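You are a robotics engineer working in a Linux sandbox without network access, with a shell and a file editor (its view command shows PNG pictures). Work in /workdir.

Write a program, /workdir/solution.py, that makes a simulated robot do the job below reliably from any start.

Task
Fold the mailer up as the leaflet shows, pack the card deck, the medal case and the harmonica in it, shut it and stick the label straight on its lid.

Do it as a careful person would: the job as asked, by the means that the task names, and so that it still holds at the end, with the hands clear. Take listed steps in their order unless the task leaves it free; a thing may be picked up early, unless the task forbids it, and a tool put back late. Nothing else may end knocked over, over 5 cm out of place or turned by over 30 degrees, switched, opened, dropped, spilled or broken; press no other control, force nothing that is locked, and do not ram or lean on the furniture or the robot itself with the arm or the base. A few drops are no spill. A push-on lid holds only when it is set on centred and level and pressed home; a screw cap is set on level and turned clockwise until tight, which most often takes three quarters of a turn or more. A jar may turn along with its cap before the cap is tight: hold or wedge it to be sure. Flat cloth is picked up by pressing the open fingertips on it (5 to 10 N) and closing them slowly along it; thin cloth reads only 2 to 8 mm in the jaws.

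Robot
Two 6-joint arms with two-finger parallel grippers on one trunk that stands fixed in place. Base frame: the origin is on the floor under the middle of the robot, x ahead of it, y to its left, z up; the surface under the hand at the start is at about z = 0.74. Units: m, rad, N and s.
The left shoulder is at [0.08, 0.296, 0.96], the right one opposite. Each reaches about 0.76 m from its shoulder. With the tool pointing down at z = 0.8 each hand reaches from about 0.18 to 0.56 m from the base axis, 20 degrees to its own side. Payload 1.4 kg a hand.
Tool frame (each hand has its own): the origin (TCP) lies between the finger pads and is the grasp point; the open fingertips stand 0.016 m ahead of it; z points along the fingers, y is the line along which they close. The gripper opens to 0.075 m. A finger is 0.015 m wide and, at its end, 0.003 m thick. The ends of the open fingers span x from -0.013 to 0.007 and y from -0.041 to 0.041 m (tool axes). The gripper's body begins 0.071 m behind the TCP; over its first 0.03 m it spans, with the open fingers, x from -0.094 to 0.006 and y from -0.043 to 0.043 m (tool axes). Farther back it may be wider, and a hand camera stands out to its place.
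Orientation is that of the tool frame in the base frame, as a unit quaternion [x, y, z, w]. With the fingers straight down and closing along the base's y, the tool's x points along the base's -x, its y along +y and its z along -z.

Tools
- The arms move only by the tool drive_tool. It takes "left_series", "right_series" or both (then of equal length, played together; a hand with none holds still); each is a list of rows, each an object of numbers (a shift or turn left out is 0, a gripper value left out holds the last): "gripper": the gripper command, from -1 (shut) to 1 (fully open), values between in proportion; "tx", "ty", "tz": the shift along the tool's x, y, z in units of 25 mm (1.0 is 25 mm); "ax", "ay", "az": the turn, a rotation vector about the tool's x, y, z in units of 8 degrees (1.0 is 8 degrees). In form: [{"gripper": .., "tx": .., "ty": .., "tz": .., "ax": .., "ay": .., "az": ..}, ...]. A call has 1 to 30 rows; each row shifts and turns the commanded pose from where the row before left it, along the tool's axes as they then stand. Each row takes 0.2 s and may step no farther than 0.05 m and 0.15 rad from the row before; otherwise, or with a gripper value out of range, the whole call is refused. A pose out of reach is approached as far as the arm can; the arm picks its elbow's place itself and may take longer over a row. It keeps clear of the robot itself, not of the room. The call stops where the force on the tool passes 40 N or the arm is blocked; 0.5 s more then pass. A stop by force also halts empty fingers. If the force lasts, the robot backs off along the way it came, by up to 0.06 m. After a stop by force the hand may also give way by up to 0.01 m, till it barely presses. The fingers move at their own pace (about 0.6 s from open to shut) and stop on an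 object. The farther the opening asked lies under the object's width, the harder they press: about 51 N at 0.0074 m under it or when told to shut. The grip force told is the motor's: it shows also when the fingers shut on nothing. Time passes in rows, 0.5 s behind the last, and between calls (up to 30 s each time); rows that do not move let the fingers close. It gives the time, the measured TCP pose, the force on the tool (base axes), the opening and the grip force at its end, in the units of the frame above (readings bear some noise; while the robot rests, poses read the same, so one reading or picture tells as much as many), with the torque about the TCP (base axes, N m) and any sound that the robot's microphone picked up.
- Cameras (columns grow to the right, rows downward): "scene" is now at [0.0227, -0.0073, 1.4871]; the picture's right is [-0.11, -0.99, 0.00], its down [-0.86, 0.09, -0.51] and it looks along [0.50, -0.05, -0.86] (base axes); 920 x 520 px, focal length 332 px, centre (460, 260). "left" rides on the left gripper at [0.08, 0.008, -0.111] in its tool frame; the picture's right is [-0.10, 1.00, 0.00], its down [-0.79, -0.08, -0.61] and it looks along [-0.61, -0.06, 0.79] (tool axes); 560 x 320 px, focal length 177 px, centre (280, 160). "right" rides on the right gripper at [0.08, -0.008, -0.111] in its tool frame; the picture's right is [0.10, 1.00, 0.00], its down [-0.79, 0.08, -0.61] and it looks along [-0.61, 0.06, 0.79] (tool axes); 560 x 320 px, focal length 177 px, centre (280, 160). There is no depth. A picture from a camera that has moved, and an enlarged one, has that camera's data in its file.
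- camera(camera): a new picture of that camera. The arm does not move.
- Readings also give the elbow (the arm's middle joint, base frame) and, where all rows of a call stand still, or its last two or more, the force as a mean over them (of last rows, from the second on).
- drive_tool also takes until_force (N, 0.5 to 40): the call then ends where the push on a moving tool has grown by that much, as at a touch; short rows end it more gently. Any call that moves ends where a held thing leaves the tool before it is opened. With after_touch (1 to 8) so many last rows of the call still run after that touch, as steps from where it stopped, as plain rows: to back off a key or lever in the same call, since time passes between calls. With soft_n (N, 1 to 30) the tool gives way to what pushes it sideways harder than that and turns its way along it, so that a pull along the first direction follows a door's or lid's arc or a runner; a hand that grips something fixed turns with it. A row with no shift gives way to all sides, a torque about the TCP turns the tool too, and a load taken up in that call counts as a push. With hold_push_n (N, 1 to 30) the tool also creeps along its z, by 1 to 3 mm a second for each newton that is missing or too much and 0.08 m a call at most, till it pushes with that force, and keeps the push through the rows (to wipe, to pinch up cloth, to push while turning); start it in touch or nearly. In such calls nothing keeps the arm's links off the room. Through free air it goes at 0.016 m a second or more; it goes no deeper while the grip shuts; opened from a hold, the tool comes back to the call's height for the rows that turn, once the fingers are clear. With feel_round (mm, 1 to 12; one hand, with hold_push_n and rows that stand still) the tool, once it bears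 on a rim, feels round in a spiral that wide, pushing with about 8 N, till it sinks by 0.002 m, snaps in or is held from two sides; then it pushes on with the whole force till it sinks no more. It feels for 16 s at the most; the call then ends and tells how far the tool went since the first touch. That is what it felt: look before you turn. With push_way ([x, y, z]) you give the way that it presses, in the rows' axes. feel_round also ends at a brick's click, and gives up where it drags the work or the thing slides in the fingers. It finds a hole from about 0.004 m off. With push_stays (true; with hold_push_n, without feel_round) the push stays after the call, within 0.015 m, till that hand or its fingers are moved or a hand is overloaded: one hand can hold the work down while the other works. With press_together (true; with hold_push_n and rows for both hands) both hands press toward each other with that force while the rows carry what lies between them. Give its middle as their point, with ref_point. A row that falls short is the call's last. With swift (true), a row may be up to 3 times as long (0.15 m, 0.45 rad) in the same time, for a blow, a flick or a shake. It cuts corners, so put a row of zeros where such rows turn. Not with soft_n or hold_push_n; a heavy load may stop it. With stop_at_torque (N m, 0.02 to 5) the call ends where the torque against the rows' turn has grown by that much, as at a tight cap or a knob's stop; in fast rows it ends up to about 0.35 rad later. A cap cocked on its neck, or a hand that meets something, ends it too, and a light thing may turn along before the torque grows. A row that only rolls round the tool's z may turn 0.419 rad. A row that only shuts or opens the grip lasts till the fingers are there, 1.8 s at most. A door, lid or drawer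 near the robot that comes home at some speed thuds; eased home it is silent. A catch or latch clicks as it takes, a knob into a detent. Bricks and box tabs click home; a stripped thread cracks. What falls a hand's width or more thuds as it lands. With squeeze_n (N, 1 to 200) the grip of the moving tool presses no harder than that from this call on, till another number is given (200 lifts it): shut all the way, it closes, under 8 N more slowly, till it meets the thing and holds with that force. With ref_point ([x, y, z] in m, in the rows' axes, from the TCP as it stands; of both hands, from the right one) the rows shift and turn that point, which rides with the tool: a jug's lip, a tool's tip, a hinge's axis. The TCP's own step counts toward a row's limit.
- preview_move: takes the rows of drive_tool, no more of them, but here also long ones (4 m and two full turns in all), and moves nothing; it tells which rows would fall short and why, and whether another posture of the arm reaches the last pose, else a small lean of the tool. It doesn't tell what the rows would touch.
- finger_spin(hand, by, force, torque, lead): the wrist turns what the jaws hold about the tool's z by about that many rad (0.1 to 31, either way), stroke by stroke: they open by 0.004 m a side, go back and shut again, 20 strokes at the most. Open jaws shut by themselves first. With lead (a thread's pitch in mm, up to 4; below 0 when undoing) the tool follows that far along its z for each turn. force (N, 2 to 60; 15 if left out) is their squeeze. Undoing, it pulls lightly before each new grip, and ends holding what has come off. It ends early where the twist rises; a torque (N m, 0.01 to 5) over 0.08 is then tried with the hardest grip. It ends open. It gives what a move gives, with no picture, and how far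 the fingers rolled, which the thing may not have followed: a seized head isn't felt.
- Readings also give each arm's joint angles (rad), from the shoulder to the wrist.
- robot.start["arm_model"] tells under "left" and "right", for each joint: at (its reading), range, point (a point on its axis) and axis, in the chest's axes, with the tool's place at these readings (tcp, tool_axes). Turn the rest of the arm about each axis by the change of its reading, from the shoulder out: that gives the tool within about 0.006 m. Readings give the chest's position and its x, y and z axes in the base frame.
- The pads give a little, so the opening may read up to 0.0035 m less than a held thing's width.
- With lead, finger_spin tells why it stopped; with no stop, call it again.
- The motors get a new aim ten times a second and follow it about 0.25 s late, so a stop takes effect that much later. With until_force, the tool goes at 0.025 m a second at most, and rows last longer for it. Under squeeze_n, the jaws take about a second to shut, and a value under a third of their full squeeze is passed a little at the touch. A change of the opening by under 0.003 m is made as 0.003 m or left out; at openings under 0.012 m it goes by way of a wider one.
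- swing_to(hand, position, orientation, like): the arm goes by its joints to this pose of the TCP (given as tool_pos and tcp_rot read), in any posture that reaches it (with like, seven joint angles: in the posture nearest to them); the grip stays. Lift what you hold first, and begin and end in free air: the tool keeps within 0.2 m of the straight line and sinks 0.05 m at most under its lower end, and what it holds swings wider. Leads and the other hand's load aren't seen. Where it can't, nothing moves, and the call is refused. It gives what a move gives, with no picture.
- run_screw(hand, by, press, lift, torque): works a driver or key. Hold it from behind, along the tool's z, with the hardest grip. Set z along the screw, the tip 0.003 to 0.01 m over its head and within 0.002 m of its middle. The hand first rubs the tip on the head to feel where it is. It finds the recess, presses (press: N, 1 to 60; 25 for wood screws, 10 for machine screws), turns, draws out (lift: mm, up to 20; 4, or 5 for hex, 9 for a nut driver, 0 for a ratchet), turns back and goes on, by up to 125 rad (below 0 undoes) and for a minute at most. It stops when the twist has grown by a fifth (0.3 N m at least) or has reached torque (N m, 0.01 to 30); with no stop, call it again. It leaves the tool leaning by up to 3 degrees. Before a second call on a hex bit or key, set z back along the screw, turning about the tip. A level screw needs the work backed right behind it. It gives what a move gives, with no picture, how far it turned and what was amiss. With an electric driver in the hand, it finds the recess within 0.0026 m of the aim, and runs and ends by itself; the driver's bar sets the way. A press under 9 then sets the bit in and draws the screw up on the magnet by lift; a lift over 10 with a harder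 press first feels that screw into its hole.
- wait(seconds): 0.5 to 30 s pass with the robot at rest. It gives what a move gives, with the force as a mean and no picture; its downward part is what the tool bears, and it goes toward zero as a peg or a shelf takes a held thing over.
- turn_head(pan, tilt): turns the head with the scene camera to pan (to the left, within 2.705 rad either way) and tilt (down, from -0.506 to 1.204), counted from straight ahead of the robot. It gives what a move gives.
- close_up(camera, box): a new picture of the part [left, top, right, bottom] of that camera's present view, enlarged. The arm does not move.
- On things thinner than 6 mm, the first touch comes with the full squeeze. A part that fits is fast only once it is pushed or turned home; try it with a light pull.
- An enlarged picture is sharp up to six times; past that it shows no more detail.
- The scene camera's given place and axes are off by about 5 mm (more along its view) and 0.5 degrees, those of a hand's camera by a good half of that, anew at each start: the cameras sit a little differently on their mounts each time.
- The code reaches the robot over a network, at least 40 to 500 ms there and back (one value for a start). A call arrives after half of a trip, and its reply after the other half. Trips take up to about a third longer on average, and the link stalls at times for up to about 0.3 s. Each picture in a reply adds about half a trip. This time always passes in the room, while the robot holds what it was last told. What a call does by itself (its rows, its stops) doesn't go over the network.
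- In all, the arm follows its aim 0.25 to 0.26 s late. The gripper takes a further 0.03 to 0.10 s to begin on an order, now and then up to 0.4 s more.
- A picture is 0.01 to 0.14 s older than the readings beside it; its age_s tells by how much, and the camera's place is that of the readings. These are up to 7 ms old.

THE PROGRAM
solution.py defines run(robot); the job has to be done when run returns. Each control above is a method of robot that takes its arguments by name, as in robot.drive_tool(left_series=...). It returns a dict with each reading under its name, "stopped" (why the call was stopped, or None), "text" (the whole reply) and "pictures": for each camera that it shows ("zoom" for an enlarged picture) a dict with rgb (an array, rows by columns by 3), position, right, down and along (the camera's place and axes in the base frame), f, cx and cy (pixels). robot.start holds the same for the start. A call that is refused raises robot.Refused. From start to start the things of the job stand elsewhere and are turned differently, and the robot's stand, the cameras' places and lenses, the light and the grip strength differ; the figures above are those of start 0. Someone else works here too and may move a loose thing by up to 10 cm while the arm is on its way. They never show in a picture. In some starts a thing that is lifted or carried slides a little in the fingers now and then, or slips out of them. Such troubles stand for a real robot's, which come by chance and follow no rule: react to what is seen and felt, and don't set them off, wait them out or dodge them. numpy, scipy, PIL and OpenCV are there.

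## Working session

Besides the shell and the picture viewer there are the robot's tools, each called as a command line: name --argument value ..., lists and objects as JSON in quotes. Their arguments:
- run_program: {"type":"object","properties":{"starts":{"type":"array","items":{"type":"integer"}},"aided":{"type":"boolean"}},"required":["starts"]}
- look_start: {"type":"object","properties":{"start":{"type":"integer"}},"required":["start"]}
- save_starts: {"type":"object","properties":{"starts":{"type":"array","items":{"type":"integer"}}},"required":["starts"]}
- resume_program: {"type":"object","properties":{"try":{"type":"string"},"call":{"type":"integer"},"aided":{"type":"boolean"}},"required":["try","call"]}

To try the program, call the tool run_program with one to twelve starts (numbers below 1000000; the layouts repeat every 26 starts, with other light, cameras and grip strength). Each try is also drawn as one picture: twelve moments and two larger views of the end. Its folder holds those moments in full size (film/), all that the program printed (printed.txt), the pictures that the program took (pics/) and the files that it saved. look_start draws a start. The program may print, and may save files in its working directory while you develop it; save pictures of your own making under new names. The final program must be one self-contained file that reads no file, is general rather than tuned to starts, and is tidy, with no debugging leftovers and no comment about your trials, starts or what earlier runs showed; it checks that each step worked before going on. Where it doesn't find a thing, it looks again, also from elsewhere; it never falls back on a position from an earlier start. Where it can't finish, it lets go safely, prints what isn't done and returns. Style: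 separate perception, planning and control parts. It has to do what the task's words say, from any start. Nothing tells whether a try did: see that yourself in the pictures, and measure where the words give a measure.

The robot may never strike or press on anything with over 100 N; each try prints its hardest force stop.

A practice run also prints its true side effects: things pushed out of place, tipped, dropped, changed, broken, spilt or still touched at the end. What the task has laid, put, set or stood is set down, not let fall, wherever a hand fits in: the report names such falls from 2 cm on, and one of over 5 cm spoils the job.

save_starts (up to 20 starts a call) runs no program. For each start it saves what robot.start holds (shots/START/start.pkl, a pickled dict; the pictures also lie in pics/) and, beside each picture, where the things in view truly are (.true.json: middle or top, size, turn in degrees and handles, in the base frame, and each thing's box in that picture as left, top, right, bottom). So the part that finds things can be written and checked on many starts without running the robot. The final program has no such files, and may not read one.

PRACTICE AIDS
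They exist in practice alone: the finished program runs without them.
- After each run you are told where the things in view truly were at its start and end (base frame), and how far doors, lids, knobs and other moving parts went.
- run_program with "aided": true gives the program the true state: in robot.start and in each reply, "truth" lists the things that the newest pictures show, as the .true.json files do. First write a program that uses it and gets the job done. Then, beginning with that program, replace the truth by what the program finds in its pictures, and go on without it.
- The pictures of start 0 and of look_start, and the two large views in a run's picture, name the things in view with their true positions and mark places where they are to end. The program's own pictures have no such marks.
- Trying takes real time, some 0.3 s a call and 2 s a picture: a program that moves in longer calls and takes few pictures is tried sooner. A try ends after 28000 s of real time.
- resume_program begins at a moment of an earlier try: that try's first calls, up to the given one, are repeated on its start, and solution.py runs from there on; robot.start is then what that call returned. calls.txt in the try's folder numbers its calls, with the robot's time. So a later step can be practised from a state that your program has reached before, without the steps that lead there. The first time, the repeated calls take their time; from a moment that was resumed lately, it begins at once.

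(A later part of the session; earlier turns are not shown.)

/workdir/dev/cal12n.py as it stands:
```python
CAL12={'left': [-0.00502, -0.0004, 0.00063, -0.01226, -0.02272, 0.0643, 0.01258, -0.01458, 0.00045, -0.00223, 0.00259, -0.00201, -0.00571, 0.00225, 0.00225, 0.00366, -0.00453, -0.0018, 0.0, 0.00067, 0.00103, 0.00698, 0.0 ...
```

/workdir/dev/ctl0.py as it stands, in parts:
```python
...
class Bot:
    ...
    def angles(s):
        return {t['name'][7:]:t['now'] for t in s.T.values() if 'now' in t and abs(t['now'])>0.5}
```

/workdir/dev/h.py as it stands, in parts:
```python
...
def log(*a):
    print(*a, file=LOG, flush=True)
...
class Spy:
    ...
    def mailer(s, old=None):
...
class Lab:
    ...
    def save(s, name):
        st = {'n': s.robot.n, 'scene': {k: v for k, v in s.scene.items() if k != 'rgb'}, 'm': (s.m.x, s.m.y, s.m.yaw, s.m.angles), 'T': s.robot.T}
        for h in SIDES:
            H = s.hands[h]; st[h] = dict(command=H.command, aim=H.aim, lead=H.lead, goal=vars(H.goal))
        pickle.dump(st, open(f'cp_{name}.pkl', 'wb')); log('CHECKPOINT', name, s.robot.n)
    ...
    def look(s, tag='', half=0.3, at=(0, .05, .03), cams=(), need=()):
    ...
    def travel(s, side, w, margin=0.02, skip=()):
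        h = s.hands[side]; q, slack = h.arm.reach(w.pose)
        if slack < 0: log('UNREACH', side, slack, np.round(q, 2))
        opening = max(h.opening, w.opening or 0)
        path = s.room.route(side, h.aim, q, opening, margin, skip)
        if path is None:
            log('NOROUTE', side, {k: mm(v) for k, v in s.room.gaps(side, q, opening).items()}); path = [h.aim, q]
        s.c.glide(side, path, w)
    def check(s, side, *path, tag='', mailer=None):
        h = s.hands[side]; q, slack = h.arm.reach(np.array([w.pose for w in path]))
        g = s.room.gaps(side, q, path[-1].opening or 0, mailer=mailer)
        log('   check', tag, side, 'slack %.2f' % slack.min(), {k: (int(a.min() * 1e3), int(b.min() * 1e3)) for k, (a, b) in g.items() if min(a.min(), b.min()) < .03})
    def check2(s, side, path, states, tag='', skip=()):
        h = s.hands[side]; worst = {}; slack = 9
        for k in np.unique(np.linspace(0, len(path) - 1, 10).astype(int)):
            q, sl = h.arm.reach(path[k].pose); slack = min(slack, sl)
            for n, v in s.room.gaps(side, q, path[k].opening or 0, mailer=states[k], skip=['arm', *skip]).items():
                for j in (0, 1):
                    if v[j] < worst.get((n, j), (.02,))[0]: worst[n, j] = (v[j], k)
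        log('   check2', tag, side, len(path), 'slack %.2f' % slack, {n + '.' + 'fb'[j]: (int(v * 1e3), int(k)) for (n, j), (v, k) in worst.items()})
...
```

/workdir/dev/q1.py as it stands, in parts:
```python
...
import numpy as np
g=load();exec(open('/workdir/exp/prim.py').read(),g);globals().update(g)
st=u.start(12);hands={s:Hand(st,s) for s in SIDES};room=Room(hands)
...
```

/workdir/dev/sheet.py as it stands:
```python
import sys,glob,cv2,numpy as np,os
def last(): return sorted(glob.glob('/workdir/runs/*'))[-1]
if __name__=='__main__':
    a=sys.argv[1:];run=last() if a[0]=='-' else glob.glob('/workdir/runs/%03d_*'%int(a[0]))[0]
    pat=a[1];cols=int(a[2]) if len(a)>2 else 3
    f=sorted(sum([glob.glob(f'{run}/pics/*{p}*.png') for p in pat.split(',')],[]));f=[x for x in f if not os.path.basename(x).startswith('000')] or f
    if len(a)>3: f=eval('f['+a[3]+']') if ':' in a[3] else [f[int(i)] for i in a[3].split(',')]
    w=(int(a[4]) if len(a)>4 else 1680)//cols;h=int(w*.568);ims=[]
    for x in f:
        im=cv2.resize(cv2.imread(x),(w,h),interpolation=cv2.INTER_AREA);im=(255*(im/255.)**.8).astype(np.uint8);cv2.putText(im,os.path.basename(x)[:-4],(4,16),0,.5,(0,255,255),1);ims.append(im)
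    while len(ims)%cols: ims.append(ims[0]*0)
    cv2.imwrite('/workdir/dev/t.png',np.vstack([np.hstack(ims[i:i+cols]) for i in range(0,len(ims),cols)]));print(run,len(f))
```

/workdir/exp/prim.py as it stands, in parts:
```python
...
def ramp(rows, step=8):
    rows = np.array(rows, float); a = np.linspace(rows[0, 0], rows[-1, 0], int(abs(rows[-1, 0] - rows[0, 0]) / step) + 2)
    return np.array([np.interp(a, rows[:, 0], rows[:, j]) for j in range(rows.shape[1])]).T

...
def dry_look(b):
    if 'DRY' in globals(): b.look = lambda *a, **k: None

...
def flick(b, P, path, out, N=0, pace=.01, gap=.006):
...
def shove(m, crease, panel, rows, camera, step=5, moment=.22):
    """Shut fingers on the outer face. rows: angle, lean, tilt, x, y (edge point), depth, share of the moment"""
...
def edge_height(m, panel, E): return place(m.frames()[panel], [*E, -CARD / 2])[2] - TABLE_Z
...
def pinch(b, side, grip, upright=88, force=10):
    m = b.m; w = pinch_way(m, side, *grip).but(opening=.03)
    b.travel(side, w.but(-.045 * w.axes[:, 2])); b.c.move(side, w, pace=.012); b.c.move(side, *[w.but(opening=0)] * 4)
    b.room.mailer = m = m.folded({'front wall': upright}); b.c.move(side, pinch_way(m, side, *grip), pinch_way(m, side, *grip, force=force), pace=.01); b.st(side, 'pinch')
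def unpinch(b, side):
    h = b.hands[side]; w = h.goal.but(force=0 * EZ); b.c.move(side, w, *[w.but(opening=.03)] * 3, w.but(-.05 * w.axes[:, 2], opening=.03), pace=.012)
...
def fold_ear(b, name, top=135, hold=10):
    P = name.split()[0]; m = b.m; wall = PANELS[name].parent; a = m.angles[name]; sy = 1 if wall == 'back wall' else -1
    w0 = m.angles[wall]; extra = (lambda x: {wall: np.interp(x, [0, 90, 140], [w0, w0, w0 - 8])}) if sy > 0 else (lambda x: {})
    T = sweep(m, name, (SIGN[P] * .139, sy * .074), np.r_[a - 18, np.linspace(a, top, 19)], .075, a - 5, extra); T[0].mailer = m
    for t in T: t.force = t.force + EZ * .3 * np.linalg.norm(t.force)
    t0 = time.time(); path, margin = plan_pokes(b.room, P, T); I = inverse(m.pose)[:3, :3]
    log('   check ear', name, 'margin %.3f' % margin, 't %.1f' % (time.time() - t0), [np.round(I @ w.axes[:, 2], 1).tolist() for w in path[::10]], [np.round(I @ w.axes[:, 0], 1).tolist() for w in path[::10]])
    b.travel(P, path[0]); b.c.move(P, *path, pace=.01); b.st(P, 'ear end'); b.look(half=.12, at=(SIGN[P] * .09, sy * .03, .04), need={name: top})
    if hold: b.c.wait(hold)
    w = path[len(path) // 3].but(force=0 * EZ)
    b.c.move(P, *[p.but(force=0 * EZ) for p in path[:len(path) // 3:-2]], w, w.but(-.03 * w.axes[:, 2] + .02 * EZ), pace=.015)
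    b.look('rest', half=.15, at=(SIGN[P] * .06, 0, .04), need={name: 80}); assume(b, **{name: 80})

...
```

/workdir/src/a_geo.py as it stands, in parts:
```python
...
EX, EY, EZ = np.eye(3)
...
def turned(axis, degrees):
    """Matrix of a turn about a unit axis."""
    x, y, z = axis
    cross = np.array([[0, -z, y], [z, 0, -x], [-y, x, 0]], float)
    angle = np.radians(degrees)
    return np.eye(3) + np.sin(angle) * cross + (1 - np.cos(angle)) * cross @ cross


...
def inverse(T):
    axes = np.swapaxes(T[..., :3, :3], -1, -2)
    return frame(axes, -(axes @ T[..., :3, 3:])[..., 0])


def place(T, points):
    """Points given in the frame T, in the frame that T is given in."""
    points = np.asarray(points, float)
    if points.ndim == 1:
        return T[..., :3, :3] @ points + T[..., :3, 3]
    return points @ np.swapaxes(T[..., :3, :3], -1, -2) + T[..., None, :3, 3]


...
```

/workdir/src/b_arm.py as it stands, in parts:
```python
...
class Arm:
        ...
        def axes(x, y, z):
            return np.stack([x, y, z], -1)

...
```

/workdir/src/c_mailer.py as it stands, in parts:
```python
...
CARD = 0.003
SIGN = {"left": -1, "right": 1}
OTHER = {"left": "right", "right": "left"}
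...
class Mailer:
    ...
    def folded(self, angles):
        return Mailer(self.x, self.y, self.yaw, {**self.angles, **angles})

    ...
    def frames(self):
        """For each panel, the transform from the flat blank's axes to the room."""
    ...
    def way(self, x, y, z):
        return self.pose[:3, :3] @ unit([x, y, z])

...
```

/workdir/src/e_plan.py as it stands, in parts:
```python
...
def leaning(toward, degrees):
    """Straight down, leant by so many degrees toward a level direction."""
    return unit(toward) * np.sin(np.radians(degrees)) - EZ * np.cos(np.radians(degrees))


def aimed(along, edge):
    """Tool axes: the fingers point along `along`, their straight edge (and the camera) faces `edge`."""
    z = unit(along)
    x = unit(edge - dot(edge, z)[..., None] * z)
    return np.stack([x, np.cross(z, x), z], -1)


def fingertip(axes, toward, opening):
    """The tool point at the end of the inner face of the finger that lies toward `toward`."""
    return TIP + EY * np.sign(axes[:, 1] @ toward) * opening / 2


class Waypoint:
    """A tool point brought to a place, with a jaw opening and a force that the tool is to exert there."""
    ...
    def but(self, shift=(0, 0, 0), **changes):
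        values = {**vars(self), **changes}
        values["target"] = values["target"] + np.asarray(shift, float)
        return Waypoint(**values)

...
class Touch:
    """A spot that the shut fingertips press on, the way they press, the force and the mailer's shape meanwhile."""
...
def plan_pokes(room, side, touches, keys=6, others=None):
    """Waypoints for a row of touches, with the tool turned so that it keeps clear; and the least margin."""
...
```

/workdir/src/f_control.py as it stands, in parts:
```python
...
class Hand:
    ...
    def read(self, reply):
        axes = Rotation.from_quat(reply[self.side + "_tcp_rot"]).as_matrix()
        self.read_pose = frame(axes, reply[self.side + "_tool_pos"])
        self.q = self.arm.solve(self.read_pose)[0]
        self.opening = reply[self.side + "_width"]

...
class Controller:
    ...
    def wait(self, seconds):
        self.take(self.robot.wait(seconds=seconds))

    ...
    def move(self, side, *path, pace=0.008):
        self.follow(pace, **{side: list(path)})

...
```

```bash
cd /workdir; dev/lg | cut -c1-210
```

```text
/workdir/runs/035_start12
 84 ear end    l at=[-61.9  36.7  24.1] miss=[-0.4 -2.  -1.7] F=[ 1.2  0.6 -0.3] Fr=[ 0.4  2.  -1. ] w=0.0
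  LOOK 85  0.401 0.036 -90.0 tilt 0 {'FW': 88.1, 'BW': 72.9, 'LFE': 90.7, 'LBE': 142.3, 'LLW': 1.3, 'RBE?': -4.5}
  LOOK 88 rest 0.401 0.036 -90.0 tilt 0 {'FW': 88.1, 'BW': 72.9, 'LFE': 90.7, 'LBE': 84.7, 'LLW': 1.3, 'RBE?': -4.5}
CHECKPOINT ear2 88
 93 pinch      r at=[ 53.5 -61.7  59.1] miss=[-3.5  0.6  1.3] F=[ -1.1   0.  -16.9] Fr=[ -2.5   3.1 -16.7] w=2.4
  LOOK 94 held 0.401 0.036 -91.0 tilt 0 {'FW': 88.2, 'BW': 72.2, 'LID': 1.3, 'LFE': 90.7, 'LBE': 84.7, 'LLW': 1.3, 'RBE?': -4.5}
CHECKPOINT held 94
 97 push       l at=[-246.8   -1.3   -1.3] miss=[-1.9  1.3 -0.8] F=[ 4.3  0.8 -3. ] Fr=[ 5.3 -1.2 -4.1] w=26.4
 98 lift       l at=[-131.    -1.3  123.8] miss=[-6.5  1.3 -0. ] F=[-1.8 -1.6  3.4] Fr=[ 0.6 -1.2  0.6] w=25.9
  LOOK 99 part 0.401 0.036 -91.0 tilt 0 {'FW': 88.2, 'BW': 72.2, 'LID': 1.3, 'LFE': 90.7, 'LBE': 84.7, 'LLW': 1.3, 'RBE': -4.5}
100 nom 119    l at=[-67.7  -3.  123.9] miss=[-4.3  3.   2.2] F=[-0.5 -0.5  0.8] Fr=[1.5 0.7 0. ] w=25.9
  LOOK 101  0.401 0.036 -91.0 tilt 0 {'FW': 88.2, 'BW': 72.2, 'LFE': 90.7, 'LBE': 84.7, 'LLW': 1.3, 'RBE': -4.5}
102 nom 151    l at=[-49.7  -6.2  98.6] miss=[-1.3  6.2  6.1] F=[-0.4 -0.3  0.3] Fr=[ 0.1 -0.9 -0.3] w=25.9
  LOOK 103  0.401 0.036 -91.0 tilt 0 {'FW': 88.2, 'BW': 72.2, 'LFE': 90.7, 'LBE': 84.7, 'LLW': 1.3, 'RBE': -4.5}
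104 nom 183    l at=[-50.8  -9.9  66.4] miss=[ 5.8  9.9 10.2] F=[-0.4 -0.1  0.4] Fr=[ 1.5 -0.2 -0.3] w=25.9
  LOOK 105  0.401 0.036 -91.0 tilt 0 {'FW': 88.2, 'BW': 72.2, 'LFE': 90.7, 'LBE': 84.7, 'LLW': 1.3, 'RBE': -4.5}
106 nom 215    l at=[-63.7 -10.8  40.1] miss=[ 9.7 10.8 11.2] F=[-0.3 -0.1  0.3] Fr=[ 1.4  3.6 -0.7] w=25.9
  LOOK 107  0.401 0.036 -91.0 tilt 0 {'FW': 88.2, 'BW': 72.2, 'LFE': 90.7, 'LBE': 84.7, 'LLW': 1.3, 'RBE?': -4.5}
108            r at=[ 53.9 -61.   59.3] miss=[-2.8  0.8  1.1] F=[ -1.    0.  -16.7] Fr=[ -1.9   1.3 -17.1] w=2.4
  LOOK 110 rest 0.401 0.036 -91.0 tilt 0 {'FW': 88.2, 'BW': 72.2, 'LFE': 90.7, 'LBE': 84.7, 'LLW': 1.3, 'RBE': -4.5}
113 push       l at=[-246.6   -3.    -1.5] miss=[-2.1  3.  -0.3] F=[ 4.2  0.9 -3. ] Fr=[ 5.3  1.9 -3.3] w=26.4
114 lift       l at=[-133.8   -1.2  122.5] miss=[-2.6  1.2  0.1] F=[-1.  -1.8  3.7] Fr=[ 0.5 -1.   0.4] w=26.2
  LOOK 115 part 0.401 0.036 -91.0 tilt 0 {'FW': 88.2, 'BW': 72.2, 'LID': 1.2, 'LFE': 90.7, 'LBE': 84.7, 'LLW': 1.3, 'LOW': 68.0, 'LWT': 7.3, 'LIW': 6.6, 'RBE?': -4.5}
116 nom 119    l at=[-71.8  -2.  124.8] miss=[-0.   2.   1.1] F=[ 0.8 -0.3 -0.1] Fr=[ 3.8 -0.2 -1.8] w=26.2
  LOOK 117  0.401 0.036 -91.0 tilt 0 {'FW': 88.2, 'BW': 72.2, 'LFE': 90.7, 'LBE': 91.0, 'LLW': 1.3, 'LOW': 90.4, 'LWT': 13.9, 'LIW': 12.3, 'RBE?': -4.5}
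118 nom 151    l at=[-47.8  -2.1 104. ] miss=[-3.   2.1  0.5] F=[-0.2 -0.5 -0.6] Fr=[ 0.9 -0.1 -4.6] w=25.9
  LOOK 119  0.401 0.036 -91.0 tilt 0 {'FW': 88.2, 'BW': 72.2, 'LFE': 90.7, 'LBE': 94.4, 'LLW': 1.3, 'LOW': 90.3, 'LWT': 44.2, 'LIW': 13.8, 'RBE?': -4.5}
120 nom 183    l at=[-42.   -1.2  77.6] miss=[-3.1  1.2 -1.1] F=[-0.3  0.6 -3.3] Fr=[ 0.7  0.4 -2.7] w=25.9
  LOOK 121  0.401 0.036 -91.0 tilt 0 {'FW': 88.2, 'BW': 72.4, 'LFE': 90.7, 'LBE': 96.2, 'LLW': 1.3, 'LOW': 88.9, 'LWT': 63.9, 'LIW': 25.6, 'RBE?': -4.5}
122 nom 215    l at=[-51.7  -0.7  51.8] miss=[-2.3  0.7 -0.5] F=[-1.4 -0.2 -2.1] Fr=[-0.2 -1.2 -3.9] w=25.9
  LOOK 123  0.401 0.036 -91.0 tilt 0 {'FW': 88.2, 'BW': 72.2, 'LFE': 90.7, 'LBE': 88.8, 'LLW': 1.3, 'LOW': 88.0, 'LWT': 48.8, 'LIW': 74.9, 'RBE?': -4.5}
124            r at=[ 53.7 -61.   59.2] miss=[-2.6  0.8  1.2] F=[ -0.8  -0.  -16.5] Fr=[ -1.7   1.  -16.7] w=2.4
  LOOK 126 rest 0.401 0.036 -91.0 tilt 0 {'FW': 88.2, 'BW': 72.7, 'LID': 1.1, 'LFE': 90.7, 'LBE': 84.7, 'LLW': 1.3, 'LOW': 49.2, 'LWT': 31.6, 'LIW': 43.7, 'RBE': -4.5}
CHECKPOINT up 126
128 nom 140    l at=[-127.6    3.5   39.6] miss=[-0.   1.5  0.9] F=[ 0.5  0.1 -0.8] Fr=[ 0.9 -0.6 -0.8] w=62.9
  LOOK 129  0.401 0.036 -91.0 tilt 0 {'FW': 88.2, 'BW': 72.7, 'LID': 1.1, 'LFE': 90.7, 'LBE': 84.7, 'LLW': 1.3, 'LOW': 59.5, 'LWT': 38.2, 'LIW': 50.4, 'RBE?': -4.5}
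130 nom 163    l at=[-112.5    4.2   47.3] miss=[-0.8  0.8  0.3] F=[-0.8 -0.7 -0.2] Fr=[ 1.1 -0.7  1.5] w=60.0
  LOOK 131  0.401 0.036 -91.0 tilt 0 {'FW': 88.2, 'BW': 72.7, 'LID': 1.1, 'LFE': 90.7, 'LBE': 84.7, 'LLW': 1.3, 'LOW': 75.2, 'LWT': 38.5, 'LIW': 51.1, 'RBE?': -4.5}
132 nom 186    l at=[-100.7    5.1   50.5] miss=[-0.6 -0.1 -0.8] F=[-1.4 -1.6  3. ] Fr=[ 0.5 -0.8 -0.2] w=54.0
  LOOK 133  0.401 0.036 -91.0 tilt 0 {'FW': 88.2, 'BW': 72.7, 'LFE': 90.7, 'LBE': 88.9, 'LLW': 1.3, 'LOW': 88.3, 'LWT': 43.0, 'LIW': 55.5, 'RBE?': -4.5}
134 nom 210    l at=[-99.4   5.6  51.8] miss=[-0.4 -0.6 -2.1] F=[-0.1  0.1 -0.6] Fr=[ 3.3  3.1 -0.9] w=42.2
  LOOK 135  0.401 0.036 -91.0 tilt 0 {'FW': 88.2, 'BW': 72.8, 'LFE': 90.7, 'LBE': 94.8, 'LLW': 1.3, 'LOW': 90.1, 'LWT': 50.0, 'LIW': 68.8, 'RBE?': -4.5}
136 nom 240    l at=[-99.2   7.8  50.1] miss=[ -0.6  -2.8 -17.1] F=[  0.3   4.7 -11.2] Fr=[ -0.1   2.5 -12.6] w=30.2
  LOOK 137  0.402 0.036 -91.0 tilt 0 {'FW': 88.1, 'BW': 72.9, 'LFE': 93.1, 'LBE': 92.1, 'LLW': 1.3, 'LOW': 90.4, 'LWT': 36.1, 'LIW': 106.2, 'RBE?': -4.5}
138 nom 265    l at=[-94.5   8.8  49.1] miss=[ -5.2  -4.8 -24.1] F=[  0.7   6.5 -15.7] Fr=[  2.9   5.4 -18.1] w=24.5
  LOOK 139  0.402 0.036 -91.0 tilt 0 {'FW': 88.1, 'BW': 73.2, 'LFE': 90.7, 'LBE': 89.4, 'LLW': 1.3, 'LOW': 89.6, 'LWT': 32.5, 'LIW': 113.3, 'RBE?': -4.5}
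140 squeezed   l at=[-87.6   8.9  49.3] miss=[ -5.1  -4.9 -24.3] F=[  1.2   6.5 -15.8] Fr=[  2.3   5.6 -17.8] w=24.0
  LOOK 141  0.402 0.036 -91.0 tilt 0 {'FW': 88.1, 'BW': 73.6, 'LFE': 90.7, 'LBE': 89.4, 'LLW': 1.3, 'LOW': 89.6, 'LWT': 32.5, 'LIW': 113.8, 'RBE?': -4.5}
  LOOK 143 rest 0.402 0.036 -91.0 tilt 0 {'FW': 88.2, 'BW': 73.8, 'LFE': 90.7, 'LBE': 84.7, 'LLW': 1.2, 'LOW': 63.8, 'LWT': 34.9, 'LIW': 68.6, 'RBE?': -4.5}
CHECKPOINT side 143
```

```bash
cd /workdir; python3 dev/sheet.py - zoom 3 -12: 1400
```

```text
/workdir/runs/035_start12 12
```

View /workdir/dev/t.png

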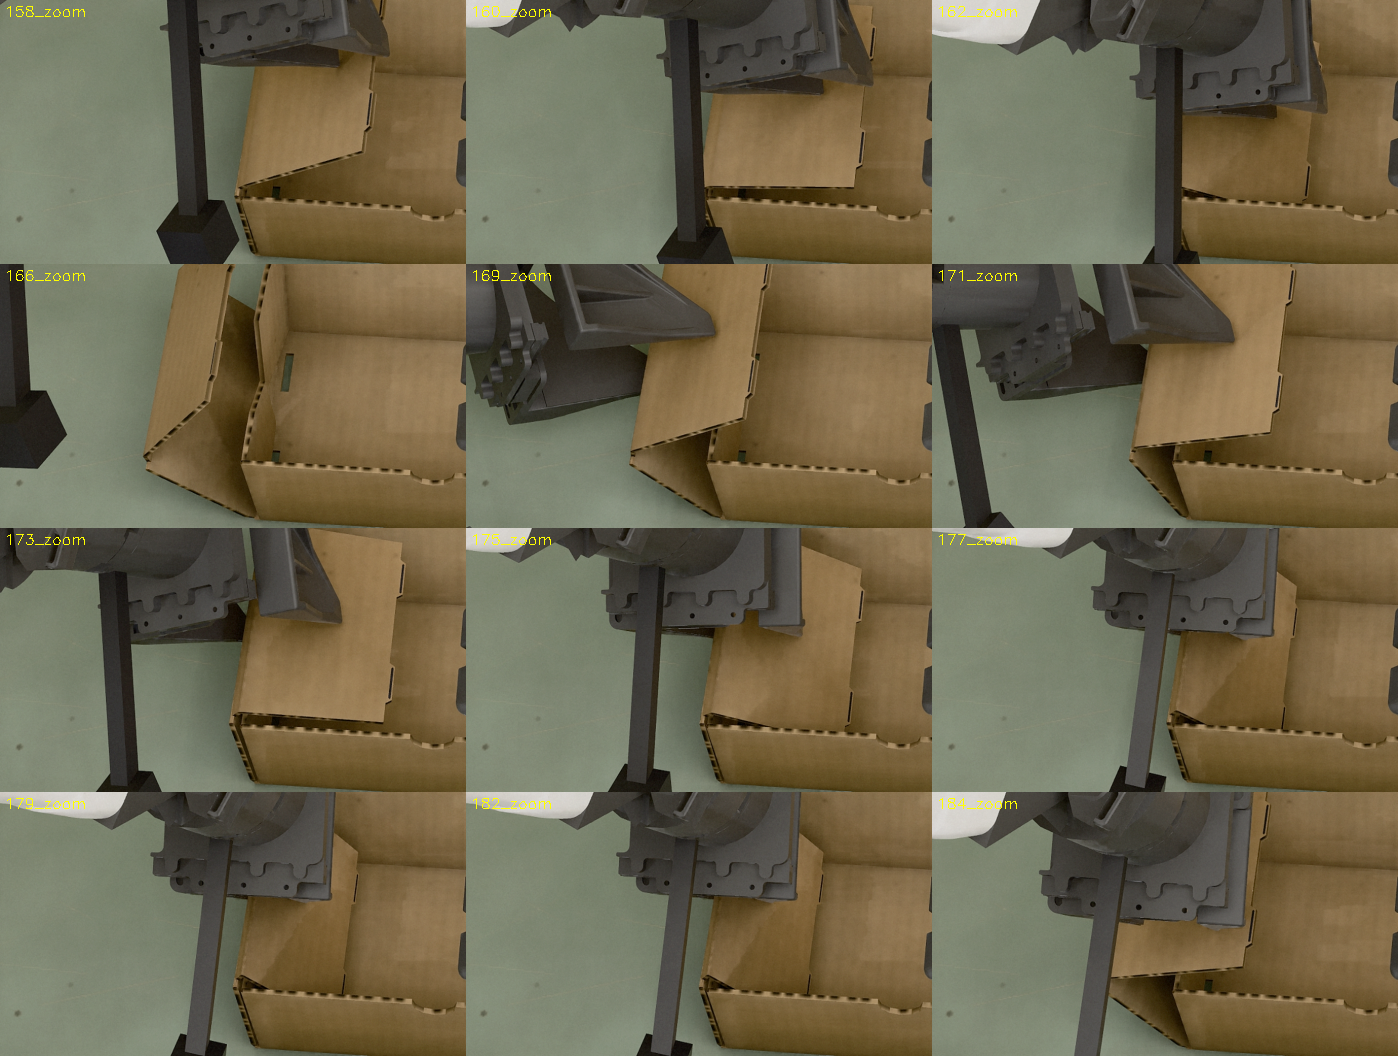

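```bash
cd /workdir
python3 - <<'EOF'
s=open('exp/prim.py').read()
s=s.replace("[w0, w0, w0 - 8])","[w0, w0 + 3, w0 + 4])")
s=s.replace("for t in T: t.force = t.force + EZ * .3 * np.linalg.norm(t.force)","for t in T: t.force = t.force + EZ * np.interp(t.mailer.angles[name], [50, 90, 130], [.3, 0, -.2]) * np.linalg.norm(t.force)")
s+='''
def side_stroke2(m, P, rows, y=0, tilt=26):
    """rows: alpha, theta, top, lean, depth, axial, normal force, opening"""
    s = SIGN[P]; inward = m.way(-s, 0, 0); cam = m.way(0, -1, 0); path, states = [], []
    for alpha, theta, top, lean, depth, axial, f, opening in ramp(rows, 4):
        st = m.folded({P + ' outer wall': theta, P + ' wall top': top, P + ' inner wall': alpha - theta - top}); T = st.frames()[P + ' inner wall']
        corner = place(T, [s * .2487, y, -CARD / 2]); along = T[:3, 0] * s
        tip = corner + leaning(inward, lean) * depth if lean + alpha < 90 else corner - along * depth
        A = aimed(leaning(inward, lean), cam) @ turned(EY, -tilt); opening = round(opening / .004) * .004
        point = fingertip(A, -inward, opening + .006 * np.clip((alpha + lean - 150) / 60, 0, 1)) + EX * .005 * np.clip(tilt / 10, -1, 1)
        path.append(Waypoint(A, tip, point, opening, T[:3, 2] * f - along * axial)); states.append(st)
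    return path, states
def total(m, P): return sum(m.angles[P + x] for x in (' outer wall', ' wall top', ' inner wall'))
def side_roll(b, P):
    s = SIGN[P]; see = dict(half=.13, at=(s * .11, 0, .04)); inner = P + ' inner wall'
    for k in range(4):
        m = b.m; out = m.way(s, 0, 0); th = m.angles[P + ' outer wall']; a = total(m, P)
        h = edge_height(m, inner, (s * .2487, 0)); flat = h < .008; d = 0 if flat else min(.016, h - .003); lean = 10 if flat else 24; N = 5
        rows = [(a, th, m.angles[P + ' wall top'], lean, d, N, 0, .048)] + [r for r in [(25, 13, 6, lean, d, N, 1, .048), (45, 30, 8, 24, d + .005, N * .5, 1, .048), (62, 48, 8, 28, .042, 0, 1.3, .048), (104, 90, 8, 28, .042, 0, 1.5, .048), (120, 90, 20, 28, .042, 0, 4, .048), (188, 90, 86, 20, .042, 0, 5, .048),
            (205, 90, 88, 10, .042, -1, 5, .04), (230, 90, 88, -5, .04, -2, 5, .016), (255, 90, 86, -15, .03, -2, 5, .012), (270, 90, 90, -25, .025, -3, 6, .012)] if r[0] > a + 5]
        path, st = side_stroke2(m, P, rows); b.check2(P, path, st, 'side'); b.check(P, *path)
        A = np.array([total(x, P) for x in st]); n = np.argmax(A > 50)
        if flat: dz = flick(b, P, path[:n], out)
        else:
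            w = path[0].but(force=0 * EZ); b.travel(P, w.but(out * .02 + .005 * EZ)); b.c.move(P, w.but(out * .008), w); b.c.move(P, *path[:n + 1], pace=.012)
        b.look('part', **see, need={inner: 5})
        if total(b.m, P) > 25 or 'DRY' in globals(): break
    for upto in (120, 155, 188, 205, 230, 245, 258, 271):
        k = np.sum(A <= upto); b.c.move(P, *path[n:k], pace=.012); n = k; b.st(P, 'nom %d' % upto); b.look(**see)
        if upto == 188: b.c.wait(10); b.save('flat')
    w = path[-1]
    for f in (9, 12):
        b.c.move(P, w.but(force=out * f - EZ * f * .7)); b.st(P, 'force'); b.look(**see)
    b.st(OTHER[P]); w = w.but(force=0 * EZ)
    b.c.move(P, w, w.but(-out * .02), w.but(-out * .03 + .07 * EZ), pace=.012); b.look('rest', **see)
'''
open('exp/prim.py','w').write(s)
EOF
cat > exp/side1.py <<'EOF'
def run(robot):
    b = Lab(robot, CAL12); c = b.c; dry_look(b)
    c.move('right', b.hands['right'].goal.but(force=-16 * EZ))
    fold_ear(b, 'left back ear', 140); b.save('ear2')
    if b.m.angles['left back ear'] < 78 or b.m.angles['back wall'] < 79: return
    unpinch(b, 'right'); pinch(b, 'right', (.055, 40, 1), force=16); b.look('held'); b.save('held')
    side_roll(b, 'left'); b.save('side')
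EOF
dev/mk prim+side1 12 33:ear1
```

```text
   check ear left back ear margin 0.006 t 0.4 [[0.3, -0.2, -0.9], [0.6, 0.3, -0.7]] [[-0.1, -1.0, 0.2], [0.5, -0.9, 0.1]]
   check2 side left 69 slack 0.72 {'table.f': (0, 0), 'mailer.f': (0, 15)}
   check  left slack 0.72 {'table': (3, 68), 'mailer': (0, 23), 'arm': (59, -19)}
 rows 225
resume runs/033_start12 call 81
```

```bash
cd /workdir; sed -i 's/(255, 90, 86, -15, .03, -2, 5, .012), (270, 90, 90, -25, .025, -3, 6, .012)/(255, 90, 86, -10, .03, -2, 5, .008), (270, 90, 90, -18, .025, -3, 6, .004)/' exp/prim.py; sed -i 's/(.055, 40, 1)/(.062, 42, 1)/' exp/side1.py; dev/mk prim+side1 12 33:ear1
```

```text
   check ear left back ear margin 0.006 t 0.4 [[0.3, -0.2, -0.9], [0.6, 0.3, -0.7]] [[-0.1, -1.0, 0.2], [0.5, -0.9, 0.1]]
   check2 side left 69 slack 0.72 {'table.f': (0, 0), 'mailer.f': (0, 15)}
   check  left slack 0.72 {'table': (4, 68), 'mailer': (1, 27), 'arm': (74, 18)}
 rows 226
resume runs/033_start12 call 81
```

resume_program --try "033_start12" --call 81 --aided true

```text
start 12: the program ran to its end; ended at 295 s after 7 calls; force stops 0; side effects: keepsake box front is still touched; picture: runs/036_start12/film.png
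truly, at the start (base frame, m): mailer middle [0.41, 0.033, 0.741], turned -87.0 degrees; card deck middle [0.47, 0.441, 0.748], turned -139.0 degrees; mailer inside top [0.414, 0.033, 0.743], turned -87.0 degrees; medal case middle [0.597, 0.334, 0.748], turned -174.0 degrees; harmonica middle [0.296, -0.266, 0.748], turned -151.0 degrees; label middle [0.524, -0.319, 0.815], turned -88.0 degrees; mailer left front ear middle [0.31, 0.15, 0.741], turned to -0.0 degrees (shut 90.0, open 0.0); mailer left wall top middle [0.402, 0.208, 0.741], turned to 0.0 degrees (shut 90.0, open 0.0); mailer left inner wall middle [0.4, 0.247, 0.741], turned to 0.0 degrees (shut 90.0, open 0.0); mailer left outer wall middle [0.403, 0.168, 0.741], turned to -0.0 degrees (shut 90.0, open 0.0); mailer right front ear middle [0.321, -0.093, 0.741], turned to -0.0 degrees (shut 90.0, open 0.0); mailer front wall middle [0.315, 0.029, 0.741], turned to -0.0 degrees (shut 90.0, open 0.0); mailer left back ear middle [0.498, 0.159, 0.741], turned to 0.0 degrees (shut 90.0, open 0.0); mailer right outer wall middle [0.416, -0.102, 0.741], turned to -0.0 degrees (shut 90.0, open 0.0); mailer right wall top middle [0.418, -0.142, 0.741], turned to 0.0 degrees (shut 90.0, open 0.0); mailer back wall middle [0.505, 0.037, 0.741], turned to -0.0 degrees (shut 90.0, open 0.0)
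truly, at the end (base frame, m): mailer middle [0.401, 0.036, 0.742], turned -90.0 degrees; card deck middle [0.47, 0.441, 0.748], turned -139.0 degrees; mailer inside top [0.405, 0.036, 0.743], turned -90.0 degrees; medal case middle [0.597, 0.334, 0.748], turned -174.0 degrees; harmonica middle [0.296, -0.266, 0.748], turned -151.0 degrees; mailer front wall middle [0.34, 0.037, 0.778], turned to 88.2 degrees (shut 90.0, open 0.0); mailer left back ear middle [0.443, 0.135, 0.782], turned to 82.1 degrees (shut 90.0, open 0.0); mailer right front ear middle [0.339, -0.085, 0.777], turned to -0.8 degrees (shut 90.0, open 0.0); mailer left wall top middle [0.401, 0.211, 0.742], turned to 0.0 degrees (shut 90.0, open 0.0); mailer left outer wall middle [0.401, 0.171, 0.742], turned to 0.1 degrees (shut 90.0, open 0.0); mailer left inner wall middle [0.402, 0.25, 0.742], turned to -0.0 degrees (shut 90.0, open 0.0); mailer left lid wing middle [0.489, 0.15, 0.869], turned to 1.3 degrees (shut 90.0, open 0.0); mailer left front ear middle [0.367, 0.132, 0.777], turned to 89.5 degrees (shut 90.0, open 0.0); mailer right outer wall middle [0.4, -0.099, 0.742], turned to 0.1 degrees (shut 90.0, open 0.0); mailer back wall middle [0.468, 0.036, 0.777], turned to 76.8 degrees (shut 90.0, open 0.0); mailer right back ear middle [0.469, -0.085, 0.775], turned to -4.5 degrees (shut 90.0, open 0.0)
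truly, parts that move: mailer left front ear turns from 90 (shut) to 0 (open) degrees: -0 at the start, -0 to 90.7 on the way, 89.5 at the end; mailer left wall top turns from 90 (shut) to 0 (open) degrees: 0 at the start, 0 to 0 on the way, 0 at the end; mailer left inner wall turns from 90 (shut) to 0 (open) degrees: 0 at the start, 0 to 0 on the way, -0 at the end; mailer left outer wall turns from 90 (shut) to 0 (open) degrees: -0 at the start, -0 to 0.1 on the way, 0.1 at the end; mailer right front ear turns from 90 (shut) to 0 (open) degrees: -0 at the start, -0.8 to -0 on the way, -0.8 at the end; mailer front wall turns from 90 (shut) to 0 (open) degrees: -0 at the start, -0 to 88.2 on the way, 88.2 at the end; mailer left back ear turns from 90 (shut) to 0 (open) degrees: 0 at the start, -4.5 to 138.3 on the way, 82.1 at the end; mailer right outer wall turns from 90 (shut) to 0 (open) degrees: -0 at the start, -0 to 0.1 on the way, 0.1 at the end
```

```bash
cd /workdir; dev/lg | cut -c1-210 | sed "s/'//g"
```

```text
/workdir/runs/036_start12
 84 ear end    l at=[-61.8  32.6  18.1] miss=[-0.4 -2.  -1.2] F=[ 1.2  1.1 -0.3] Fr=[ 1.1  2.1 -0.1] w=0.0
  LOOK 85  0.401 0.036 -90.0 tilt 0 {FW: 88.2, BW: 76.8, LFE: 90.7, LBE: 138.0, LLW: 1.3, RBE?: -4.5}
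  LOOK 88 rest 0.401 0.036 -90.0 tilt 0 {FW: 88.2, BW: 76.8, LFE: 89.5, LBE: 82.1, LLW: 1.3, RBE: -4.5}
CHECKPOINT ear2 88
```

```bash
cd /workdir; cat >> exp/prim.py <<'EOF'
def straighten(b, P='left', hold=10):
    m = b.m; a = m.angles['back wall']; s = SIGN[P]; out = m.way(0, 1, 0)
    path, states = shove(m, 'back wall', P + ' lid wing', [(a - 8, 20, 30, s * .115, .23, .02, 0), (97, 20, 30, s * .115, .23, .02, .5)], m.way(s, 0, 0))
    b.check2(P, path, states); b.check(P, *path); b.travel(P, path[0]); b.c.move(P, *path, pace=.012); b.st(P, 'upright'); b.look(half=.2, at=(0, .06, .08), need={'back wall': 95})
    b.c.wait(hold); b.c.move(P, *[w.but(force=0 * EZ) for w in path[::-1]], pace=.012); b.look('rest', half=.2, at=(0, .06, .08), need={'back wall': 85})
EOF
cat > exp/side1.py <<'EOF'
def run(robot):
    b = Lab(robot, CAL12); c = b.c; dry_look(b)
    straighten(b)
    if b.m.angles['back wall'] < 79 and 'DRY' not in globals(): return
    unpinch(b, 'right'); b.look('free'); pinch(b, 'right', (.062, 42, 1), force=16); b.look('held'); b.save('held')
    side_roll(b, 'left'); b.save('side')
EOF
dev/mk prim+side1 12 36:ear2
```

```text
   check2  left 7 slack -0.76 {'mailer.f': (-8, 1), 'mailer.b': (7, 0)}
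   check  left slack -0.76 {'mailer': (-6, 6)}
UNREACH left -0.7595469532565862 [ 0.2   1.28  0.24  1.88  1.   -1.42]
   check2 side left 69 slack 0.72 {'table.f': (0, 0), 'mailer.f': (0, 15)}
   check  left slack 0.72 {'table': (4, 68), 'mailer': (1, 30), 'arm': (75, 19)}
 rows 217
resume runs/036_start12 call 88
```

resume_program --try "036_start12" --call 88 --aided true

```text
start 12: the program ran to its end; ended at 325 s after 7 calls; force stops 0; side effects: keepsake box front is still touched; picture: runs/037_start12/film.png
truly, at the start (base frame, m): mailer middle [0.41, 0.033, 0.741], turned -87.0 degrees; card deck middle [0.47, 0.441, 0.748], turned -139.0 degrees; mailer inside top [0.414, 0.033, 0.743], turned -87.0 degrees; medal case middle [0.597, 0.334, 0.748], turned -174.0 degrees; harmonica middle [0.296, -0.266, 0.748], turned -151.0 degrees; label middle [0.524, -0.319, 0.815], turned -88.0 degrees; mailer left front ear middle [0.31, 0.15, 0.741], turned to -0.0 degrees (shut 90.0, open 0.0); mailer left wall top middle [0.402, 0.208, 0.741], turned to 0.0 degrees (shut 90.0, open 0.0); mailer left inner wall middle [0.4, 0.247, 0.741], turned to 0.0 degrees (shut 90.0, open 0.0); mailer left outer wall middle [0.403, 0.168, 0.741], turned to -0.0 degrees (shut 90.0, open 0.0); mailer right front ear middle [0.321, -0.093, 0.741], turned to -0.0 degrees (shut 90.0, open 0.0); mailer front wall middle [0.315, 0.029, 0.741], turned to -0.0 degrees (shut 90.0, open 0.0); mailer left back ear middle [0.498, 0.159, 0.741], turned to 0.0 degrees (shut 90.0, open 0.0); mailer right outer wall middle [0.416, -0.102, 0.741], turned to -0.0 degrees (shut 90.0, open 0.0); mailer right wall top middle [0.418, -0.142, 0.741], turned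 to 0.0 degrees (shut 90.0, open 0.0); mailer back wall middle [0.505, 0.037, 0.741], turned to -0.0 degrees (shut 90.0, open 0.0)
truly, at the end (base frame, m): mailer middle [0.401, 0.036, 0.742], turned -90.0 degrees; card deck middle [0.47, 0.441, 0.748], turned -139.0 degrees; mailer inside top [0.405, 0.036, 0.743], turned -90.0 degrees; medal case middle [0.597, 0.334, 0.748], turned -174.0 degrees; harmonica middle [0.296, -0.266, 0.748], turned -151.0 degrees; mailer front wall middle [0.34, 0.037, 0.778], turned to 88.1 degrees (shut 90.0, open 0.0); mailer left lid wing middle [0.486, 0.15, 0.869], turned to 1.3 degrees (shut 90.0, open 0.0); mailer right front ear middle [0.339, -0.085, 0.777], turned to -0.8 degrees (shut 90.0, open 0.0); mailer right outer wall middle [0.4, -0.099, 0.742], turned to 0.1 degrees (shut 90.0, open 0.0); mailer lid middle [0.486, 0.036, 0.869], turned to 0.4 degrees (shut 90.0, open 0.0); mailer tuck flap middle [0.504, 0.036, 0.958], turned to -1.0 degrees (shut 90.0, open 0.0); mailer back wall middle [0.467, 0.036, 0.777], turned to 78.3 degrees (shut 90.0, open 0.0); mailer right back ear middle [0.468, -0.085, 0.775], turned to -4.5 degrees (shut 90.0, open 0.0); mailer left front ear middle [0.367, 0.132, 0.777], turned to 89.5 degrees (shut 90.0, open 0.0); mailer right wall top middle [0.4, -0.138, 0.742], turned to -0.2 degrees (shut 90.0, open 0.0); mailer left back ear middle [0.442, 0.135, 0.781], turned to 82.1 degrees (shut 90.0, open 0.0)
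truly, parts that move: mailer left front ear turns from 90 (shut) to 0 (open) degrees: -0 at the start, -0 to 90.7 on the way, 89.5 at the end; mailer left wall top turns from 90 (shut) to 0 (open) degrees: 0 at the start, 0 to 0 on the way, 0 at the end; mailer left inner wall turns from 90 (shut) to 0 (open) degrees: 0 at the start, 0 to 0 on the way, -0 at the end; mailer left outer wall turns from 90 (shut) to 0 (open) degrees: -0 at the start, -0 to 0.1 on the way, 0.1 at the end; mailer right front ear turns from 90 (shut) to 0 (open) degrees: -0 at the start, -0.8 to -0 on the way, -0.8 at the end; mailer front wall turns from 90 (shut) to 0 (open) degrees: -0 at the start, -0 to 88.2 on the way, 88.1 at the end; mailer left back ear turns from 90 (shut) to 0 (open) degrees: 0 at the start, -4.5 to 138.3 on the way, 82.1 at the end; mailer right outer wall turns from 90 (shut) to 0 (open) degrees: -0 at the start, -0 to 0.1 on the way, 0.1 at the end
```

```bash
cd /workdir; dev/lg | cut -c1-210 | sed "s/'//g"
```

```text
/workdir/runs/037_start12
UNREACH left -0.7627573979207309 [ 0.2   1.28  0.24  1.88  1.   -1.42]
   TEXT 90 left hand out of reach, approached as far as the arm can: row 23 (row 23: joint 4 at its end (1 is at the shoulder); short by 0.004 m and 0.035 rad)
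 91 upright    l at=[-116.7   85.   166.8] miss=[  1.7 -44.  -16.9] F=[ -6.7 -10.8   5.8] Fr=[ 0.4 -7.2 -2.8] w=0.0
  LOOK 92  0.401 0.036 -90.0 tilt 0 {FW: 88.1, BW: 80.2, LFE: 89.5, LBE: 82.1, LLW: 1.3, RBE: -4.5}
  LOOK 95 rest 0.401 0.036 -90.0 tilt 0 {FW: 88.1, BW: 78.3, LFE: 89.5, LBE: 82.1, LLW: 1.3, RBE: -4.5}
```

```bash
cd /workdir; cat >> exp/prim.py <<'EOF'
def straighten(b, P='left', hold=10):
    m = b.m; a = m.angles['back wall']; s = SIGN[P]; best = (None, -9)
    for panel, at in (('back wall', (.085, .1)), ('back wall', (.085, .12)), (P + ' lid wing', (.11, .16)), (P + ' lid wing', (.135, .19))):
        T = []
        for x in np.linspace(a - 10, 97, 7):
            st = m.folded({'back wall': x}); F = st.frames()[panel]
            T.append(Touch(place(F, [s * at[0], at[1], -CARD / 2]), F[:3, 2], F[:3, 2] * .08 / (at[1] - .059) * np.clip((x - a) / 15, 0, 1), st))
        path, margin = plan_pokes(b.room, P, T, keys=2); log('   check', panel, at, margin, path and np.round(inverse(m.pose)[:3, :3] @ path[0].axes[:, 2], 1))
        if margin > best[1]: best = (path, margin)
    path = best[0]; b.check(P, *path); b.travel(P, path[0]); b.c.move(P, *path, pace=.012); b.st(P, 'upright'); b.look(half=.2, at=(0, .06, .08), need={'back wall': 95})
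    b.c.wait(hold); b.c.move(P, *[w.but(force=0 * EZ) for w in path[::-1]], pace=.012); b.look('rest', half=.2, at=(0, .06, .08), need={'back wall': 85})
EOF
dev/mk prim+side1 12 36:ear2
```

```text
   check back wall (0.085, 0.1) 0.006140931002445001 [ 0.9 -0.2 -0.4]
   check back wall (0.085, 0.12) 0.005422294791726794 [ 0.8 -0.1 -0.6]
   check left lid wing (0.11, 0.16) -0.0006321042571804554 [ 0.8 -0.1 -0.6]
   check left lid wing (0.135, 0.19) 0.006069230346880592 [ 0.8 -0.1 -0.6]
   check  left slack 0.14 {'table': (24, 14), 'medal case': (105, 25), 'platform': (291, 15), 'mailer': (-4, 3)}
   check2 side left 69 slack 0.72 {'table.f': (0, 0), 'mailer.f': (0, 15)}
   check  left slack 0.72 {'table': (4, 68), 'mailer': (1, 30), 'arm': (75, 19)}
 rows 214
resume runs/036_start12 call 88
```

```bash
cd /workdir; cat >> exp/prim.py <<'EOF'
def straighten(b, P='left', hold=10):
    m = b.m; s = SIGN[P]; ear = P + ' back ear'
    def grip(wall, angle, opening):
        F = m.folded({'back wall': wall, ear: angle}).frames()[ear]
        return Waypoint(aimed(-EZ, F[:3, 0] * s * [1, 1, 0]) @ turned(EY, -28), place(F, [s * .132, .113, 0]), 0 * EZ, opening)
    w = grip(m.angles['back wall'], m.angles[ear], .026); end = grip(93, 92, 0); b.check(P, w, end)
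    b.travel(P, w.but(-.04 * w.axes[:, 2])); b.c.move(P, w, *[w.but(opening=0)] * 3, end.but(force=m.way(0, -1, -1) * 1.5), pace=.01); b.st(P, 'upright'); b.look(half=.2, at=(0, .06, .08), need={'back wall': 95})
    b.c.wait(hold); w = grip(87, 88, 0); b.c.move(P, w, *[w.but(opening=.026)] * 3, w.but(-.05 * w.axes[:, 2], opening=.026), pace=.012); b.look('rest', half=.2, at=(0, .06, .08), need={'back wall': 85})
EOF
dev/mk prim+side1 12 36:ear2
```

```text
   check  left slack 1.03 {'mailer': (-4, 10), 'arm': (16, -36)}
   check2 side left 69 slack 0.72 {'table.f': (0, 0), 'mailer.f': (0, 15)}
   check  left slack 0.72 {'table': (4, 68), 'mailer': (1, 30), 'arm': (75, 19)}
 rows 189
resume runs/036_start12 call 88
```

```bash
cd /workdir; cat > exp/side1.py <<'EOF'
def run(robot):
    b = Lab(robot, CAL12); c = b.c; dry_look(b)
    unpinch(b, 'right'); b.look('free'); pinch(b, 'right', (.062, 42, 1), force=16); b.look('held'); b.save('held')
    straighten(b); b.save('straight')
    if b.m.angles['back wall'] < 80 and 'DRY' not in globals(): return
    side_roll(b, 'left'); b.save('side')
EOF
dev/mk prim+side1 12 36:ear2
```

```text
   check  left slack 1.03 {'mailer': (-4, 10)}
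   check2 side left 69 slack 0.72 {'table.f': (0, 0), 'mailer.f': (0, 15)}
   check  left slack 0.72 {'table': (4, 68), 'mailer': (1, 30), 'arm': (75, 19)}
 rows 194
resume runs/036_start12 call 88
```

resume_program --try "036_start12" --call 88 --aided true

```text
start 12: the program ran to its end; ended at 330 s after 13 calls; force stops 0; side effects: keepsake box front is still touched; picture: runs/038_start12/film.png
truly, at the start (base frame, m): mailer middle [0.41, 0.033, 0.741], turned -87.0 degrees; card deck middle [0.47, 0.441, 0.748], turned -139.0 degrees; mailer inside top [0.414, 0.033, 0.743], turned -87.0 degrees; medal case middle [0.597, 0.334, 0.748], turned -174.0 degrees; harmonica middle [0.296, -0.266, 0.748], turned -151.0 degrees; label middle [0.524, -0.319, 0.815], turned -88.0 degrees; mailer left front ear middle [0.31, 0.15, 0.741], turned to -0.0 degrees (shut 90.0, open 0.0); mailer left wall top middle [0.402, 0.208, 0.741], turned to 0.0 degrees (shut 90.0, open 0.0); mailer left inner wall middle [0.4, 0.247, 0.741], turned to 0.0 degrees (shut 90.0, open 0.0); mailer left outer wall middle [0.403, 0.168, 0.741], turned to -0.0 degrees (shut 90.0, open 0.0); mailer right front ear middle [0.321, -0.093, 0.741], turned to -0.0 degrees (shut 90.0, open 0.0); mailer front wall middle [0.315, 0.029, 0.741], turned to -0.0 degrees (shut 90.0, open 0.0); mailer left back ear middle [0.498, 0.159, 0.741], turned to 0.0 degrees (shut 90.0, open 0.0); mailer right outer wall middle [0.416, -0.102, 0.741], turned to -0.0 degrees (shut 90.0, open 0.0); mailer right wall top middle [0.418, -0.142, 0.741], turned to 0.0 degrees (shut 90.0, open 0.0); mailer back wall middle [0.505, 0.037, 0.741], turned to -0.0 degrees (shut 90.0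, open 0.0)
truly, at the end (base frame, m): mailer middle [0.402, 0.037, 0.741], turned -91.0 degrees; card deck middle [0.47, 0.441, 0.748], turned -139.0 degrees; mailer inside top [0.406, 0.037, 0.743], turned -91.0 degrees; medal case middle [0.597, 0.334, 0.748], turned -174.0 degrees; harmonica middle [0.296, -0.266, 0.748], turned -151.0 degrees; label middle [0.524, -0.319, 0.815], turned -88.0 degrees; mailer right front ear middle [0.34, -0.084, 0.777], turned to -0.8 degrees (shut 90.0, open 0.0); mailer front wall middle [0.342, 0.038, 0.778], turned to 88.1 degrees (shut 90.0, open 0.0); mailer left front ear middle [0.37, 0.132, 0.778], turned to 89.5 degrees (shut 90.0, open 0.0); mailer left back ear middle [0.444, 0.135, 0.781], turned to 82.1 degrees (shut 90.0, open 0.0); mailer left lid wing middle [0.488, 0.15, 0.869], turned to 0.8 degrees (shut 90.0, open 0.0); mailer left outer wall middle [0.404, 0.172, 0.742], turned to 0.1 degrees (shut 90.0, open 0.0); mailer right outer wall middle [0.401, -0.098, 0.742], turned to 0.1 degrees (shut 90.0, open 0.0); mailer left wall top middle [0.405, 0.212, 0.742], turned to 0.0 degrees (shut 90.0, open 0.0); mailer lid middle [0.487, 0.036, 0.869], turned to 0.4 degrees (shut 90.0, open 0.0); mailer back wall middle [0.469, 0.036, 0.777], turned to 78.5 degrees (shut 90.0, open 0.0)
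truly, parts that move: mailer left front ear turns from 90 (shut) to 0 (open) degrees: -0 at the start, -0 to 89.5 on the way, 89.5 at the end; mailer left wall top turns from 90 (shut) to 0 (open) degrees: 0 at the start, 0 to 0 on the way, 0 at the end; mailer left inner wall turns from 90 (shut) to 0 (open) degrees: 0 at the start, 0 to 0 on the way, -0 at the end; mailer left outer wall turns from 90 (shut) to 0 (open) degrees: -0 at the start, -0 to 0.1 on the way, 0.1 at the end; mailer right front ear turns from 90 (shut) to 0 (open) degrees: -0 at the start, -0.8 to -0 on the way, -0.8 at the end; mailer front wall turns from 90 (shut) to 0 (open) degrees: -0 at the start, -0 to 88.2 on the way, 88.1 at the end; mailer left back ear turns from 90 (shut) to 0 (open) degrees: 0 at the start, 0 to 92.6 on the way, 82.1 at the end; mailer right outer wall turns from 90 (shut) to 0 (open) degrees: -0 at the start, -0 to 0.1 on the way, 0.1 at the end
```

```bash
cd /workdir; dev/lg | cut -c1-210 | sed "s/'//g"
```

```text
/workdir/runs/038_start12
  LOOK 90 free 0.401 0.036 -90.0 tilt 0 {FW: 83.2, BW: 76.8, LFE: 89.5, LBE: 82.1, LLW: 1.3, RBE?: -4.5}
 94 pinch      r at=[ 64.  -61.   59.4] miss=[-2.  -0.1  1.1] F=[ -0.5  -0.1 -15.2] Fr=[ -3.1   2.1 -17.7] w=2.4
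  LOOK 95 held 0.402 0.037 -90.0 tilt 0 {FW: 88.0, BW: 76.7, LFE: 89.5, LBE: 82.1, LLW: 1.3, RBE?: -4.5}
CHECKPOINT held 95
 97 upright    l at=[-90.3  31.3  59.1] miss=[ -3.4 -12.1  -7.1] F=[ 0.6 -1.9 -4. ] Fr=[-0.8 -4.7 -2.5] w=2.2
  LOOK 98  0.402 0.037 -91.0 tilt 0 {FW: 88.0, BW: 79.3, LFE: 89.5, LBE: 92.5, RBE?: -4.5}
  LOOK 101 rest 0.402 0.037 -91.0 tilt 0 {FW: 88.1, BW: 78.5, LFE: 89.5, LBE: 82.1, RBE?: -4.5}
CHECKPOINT straight 101
```

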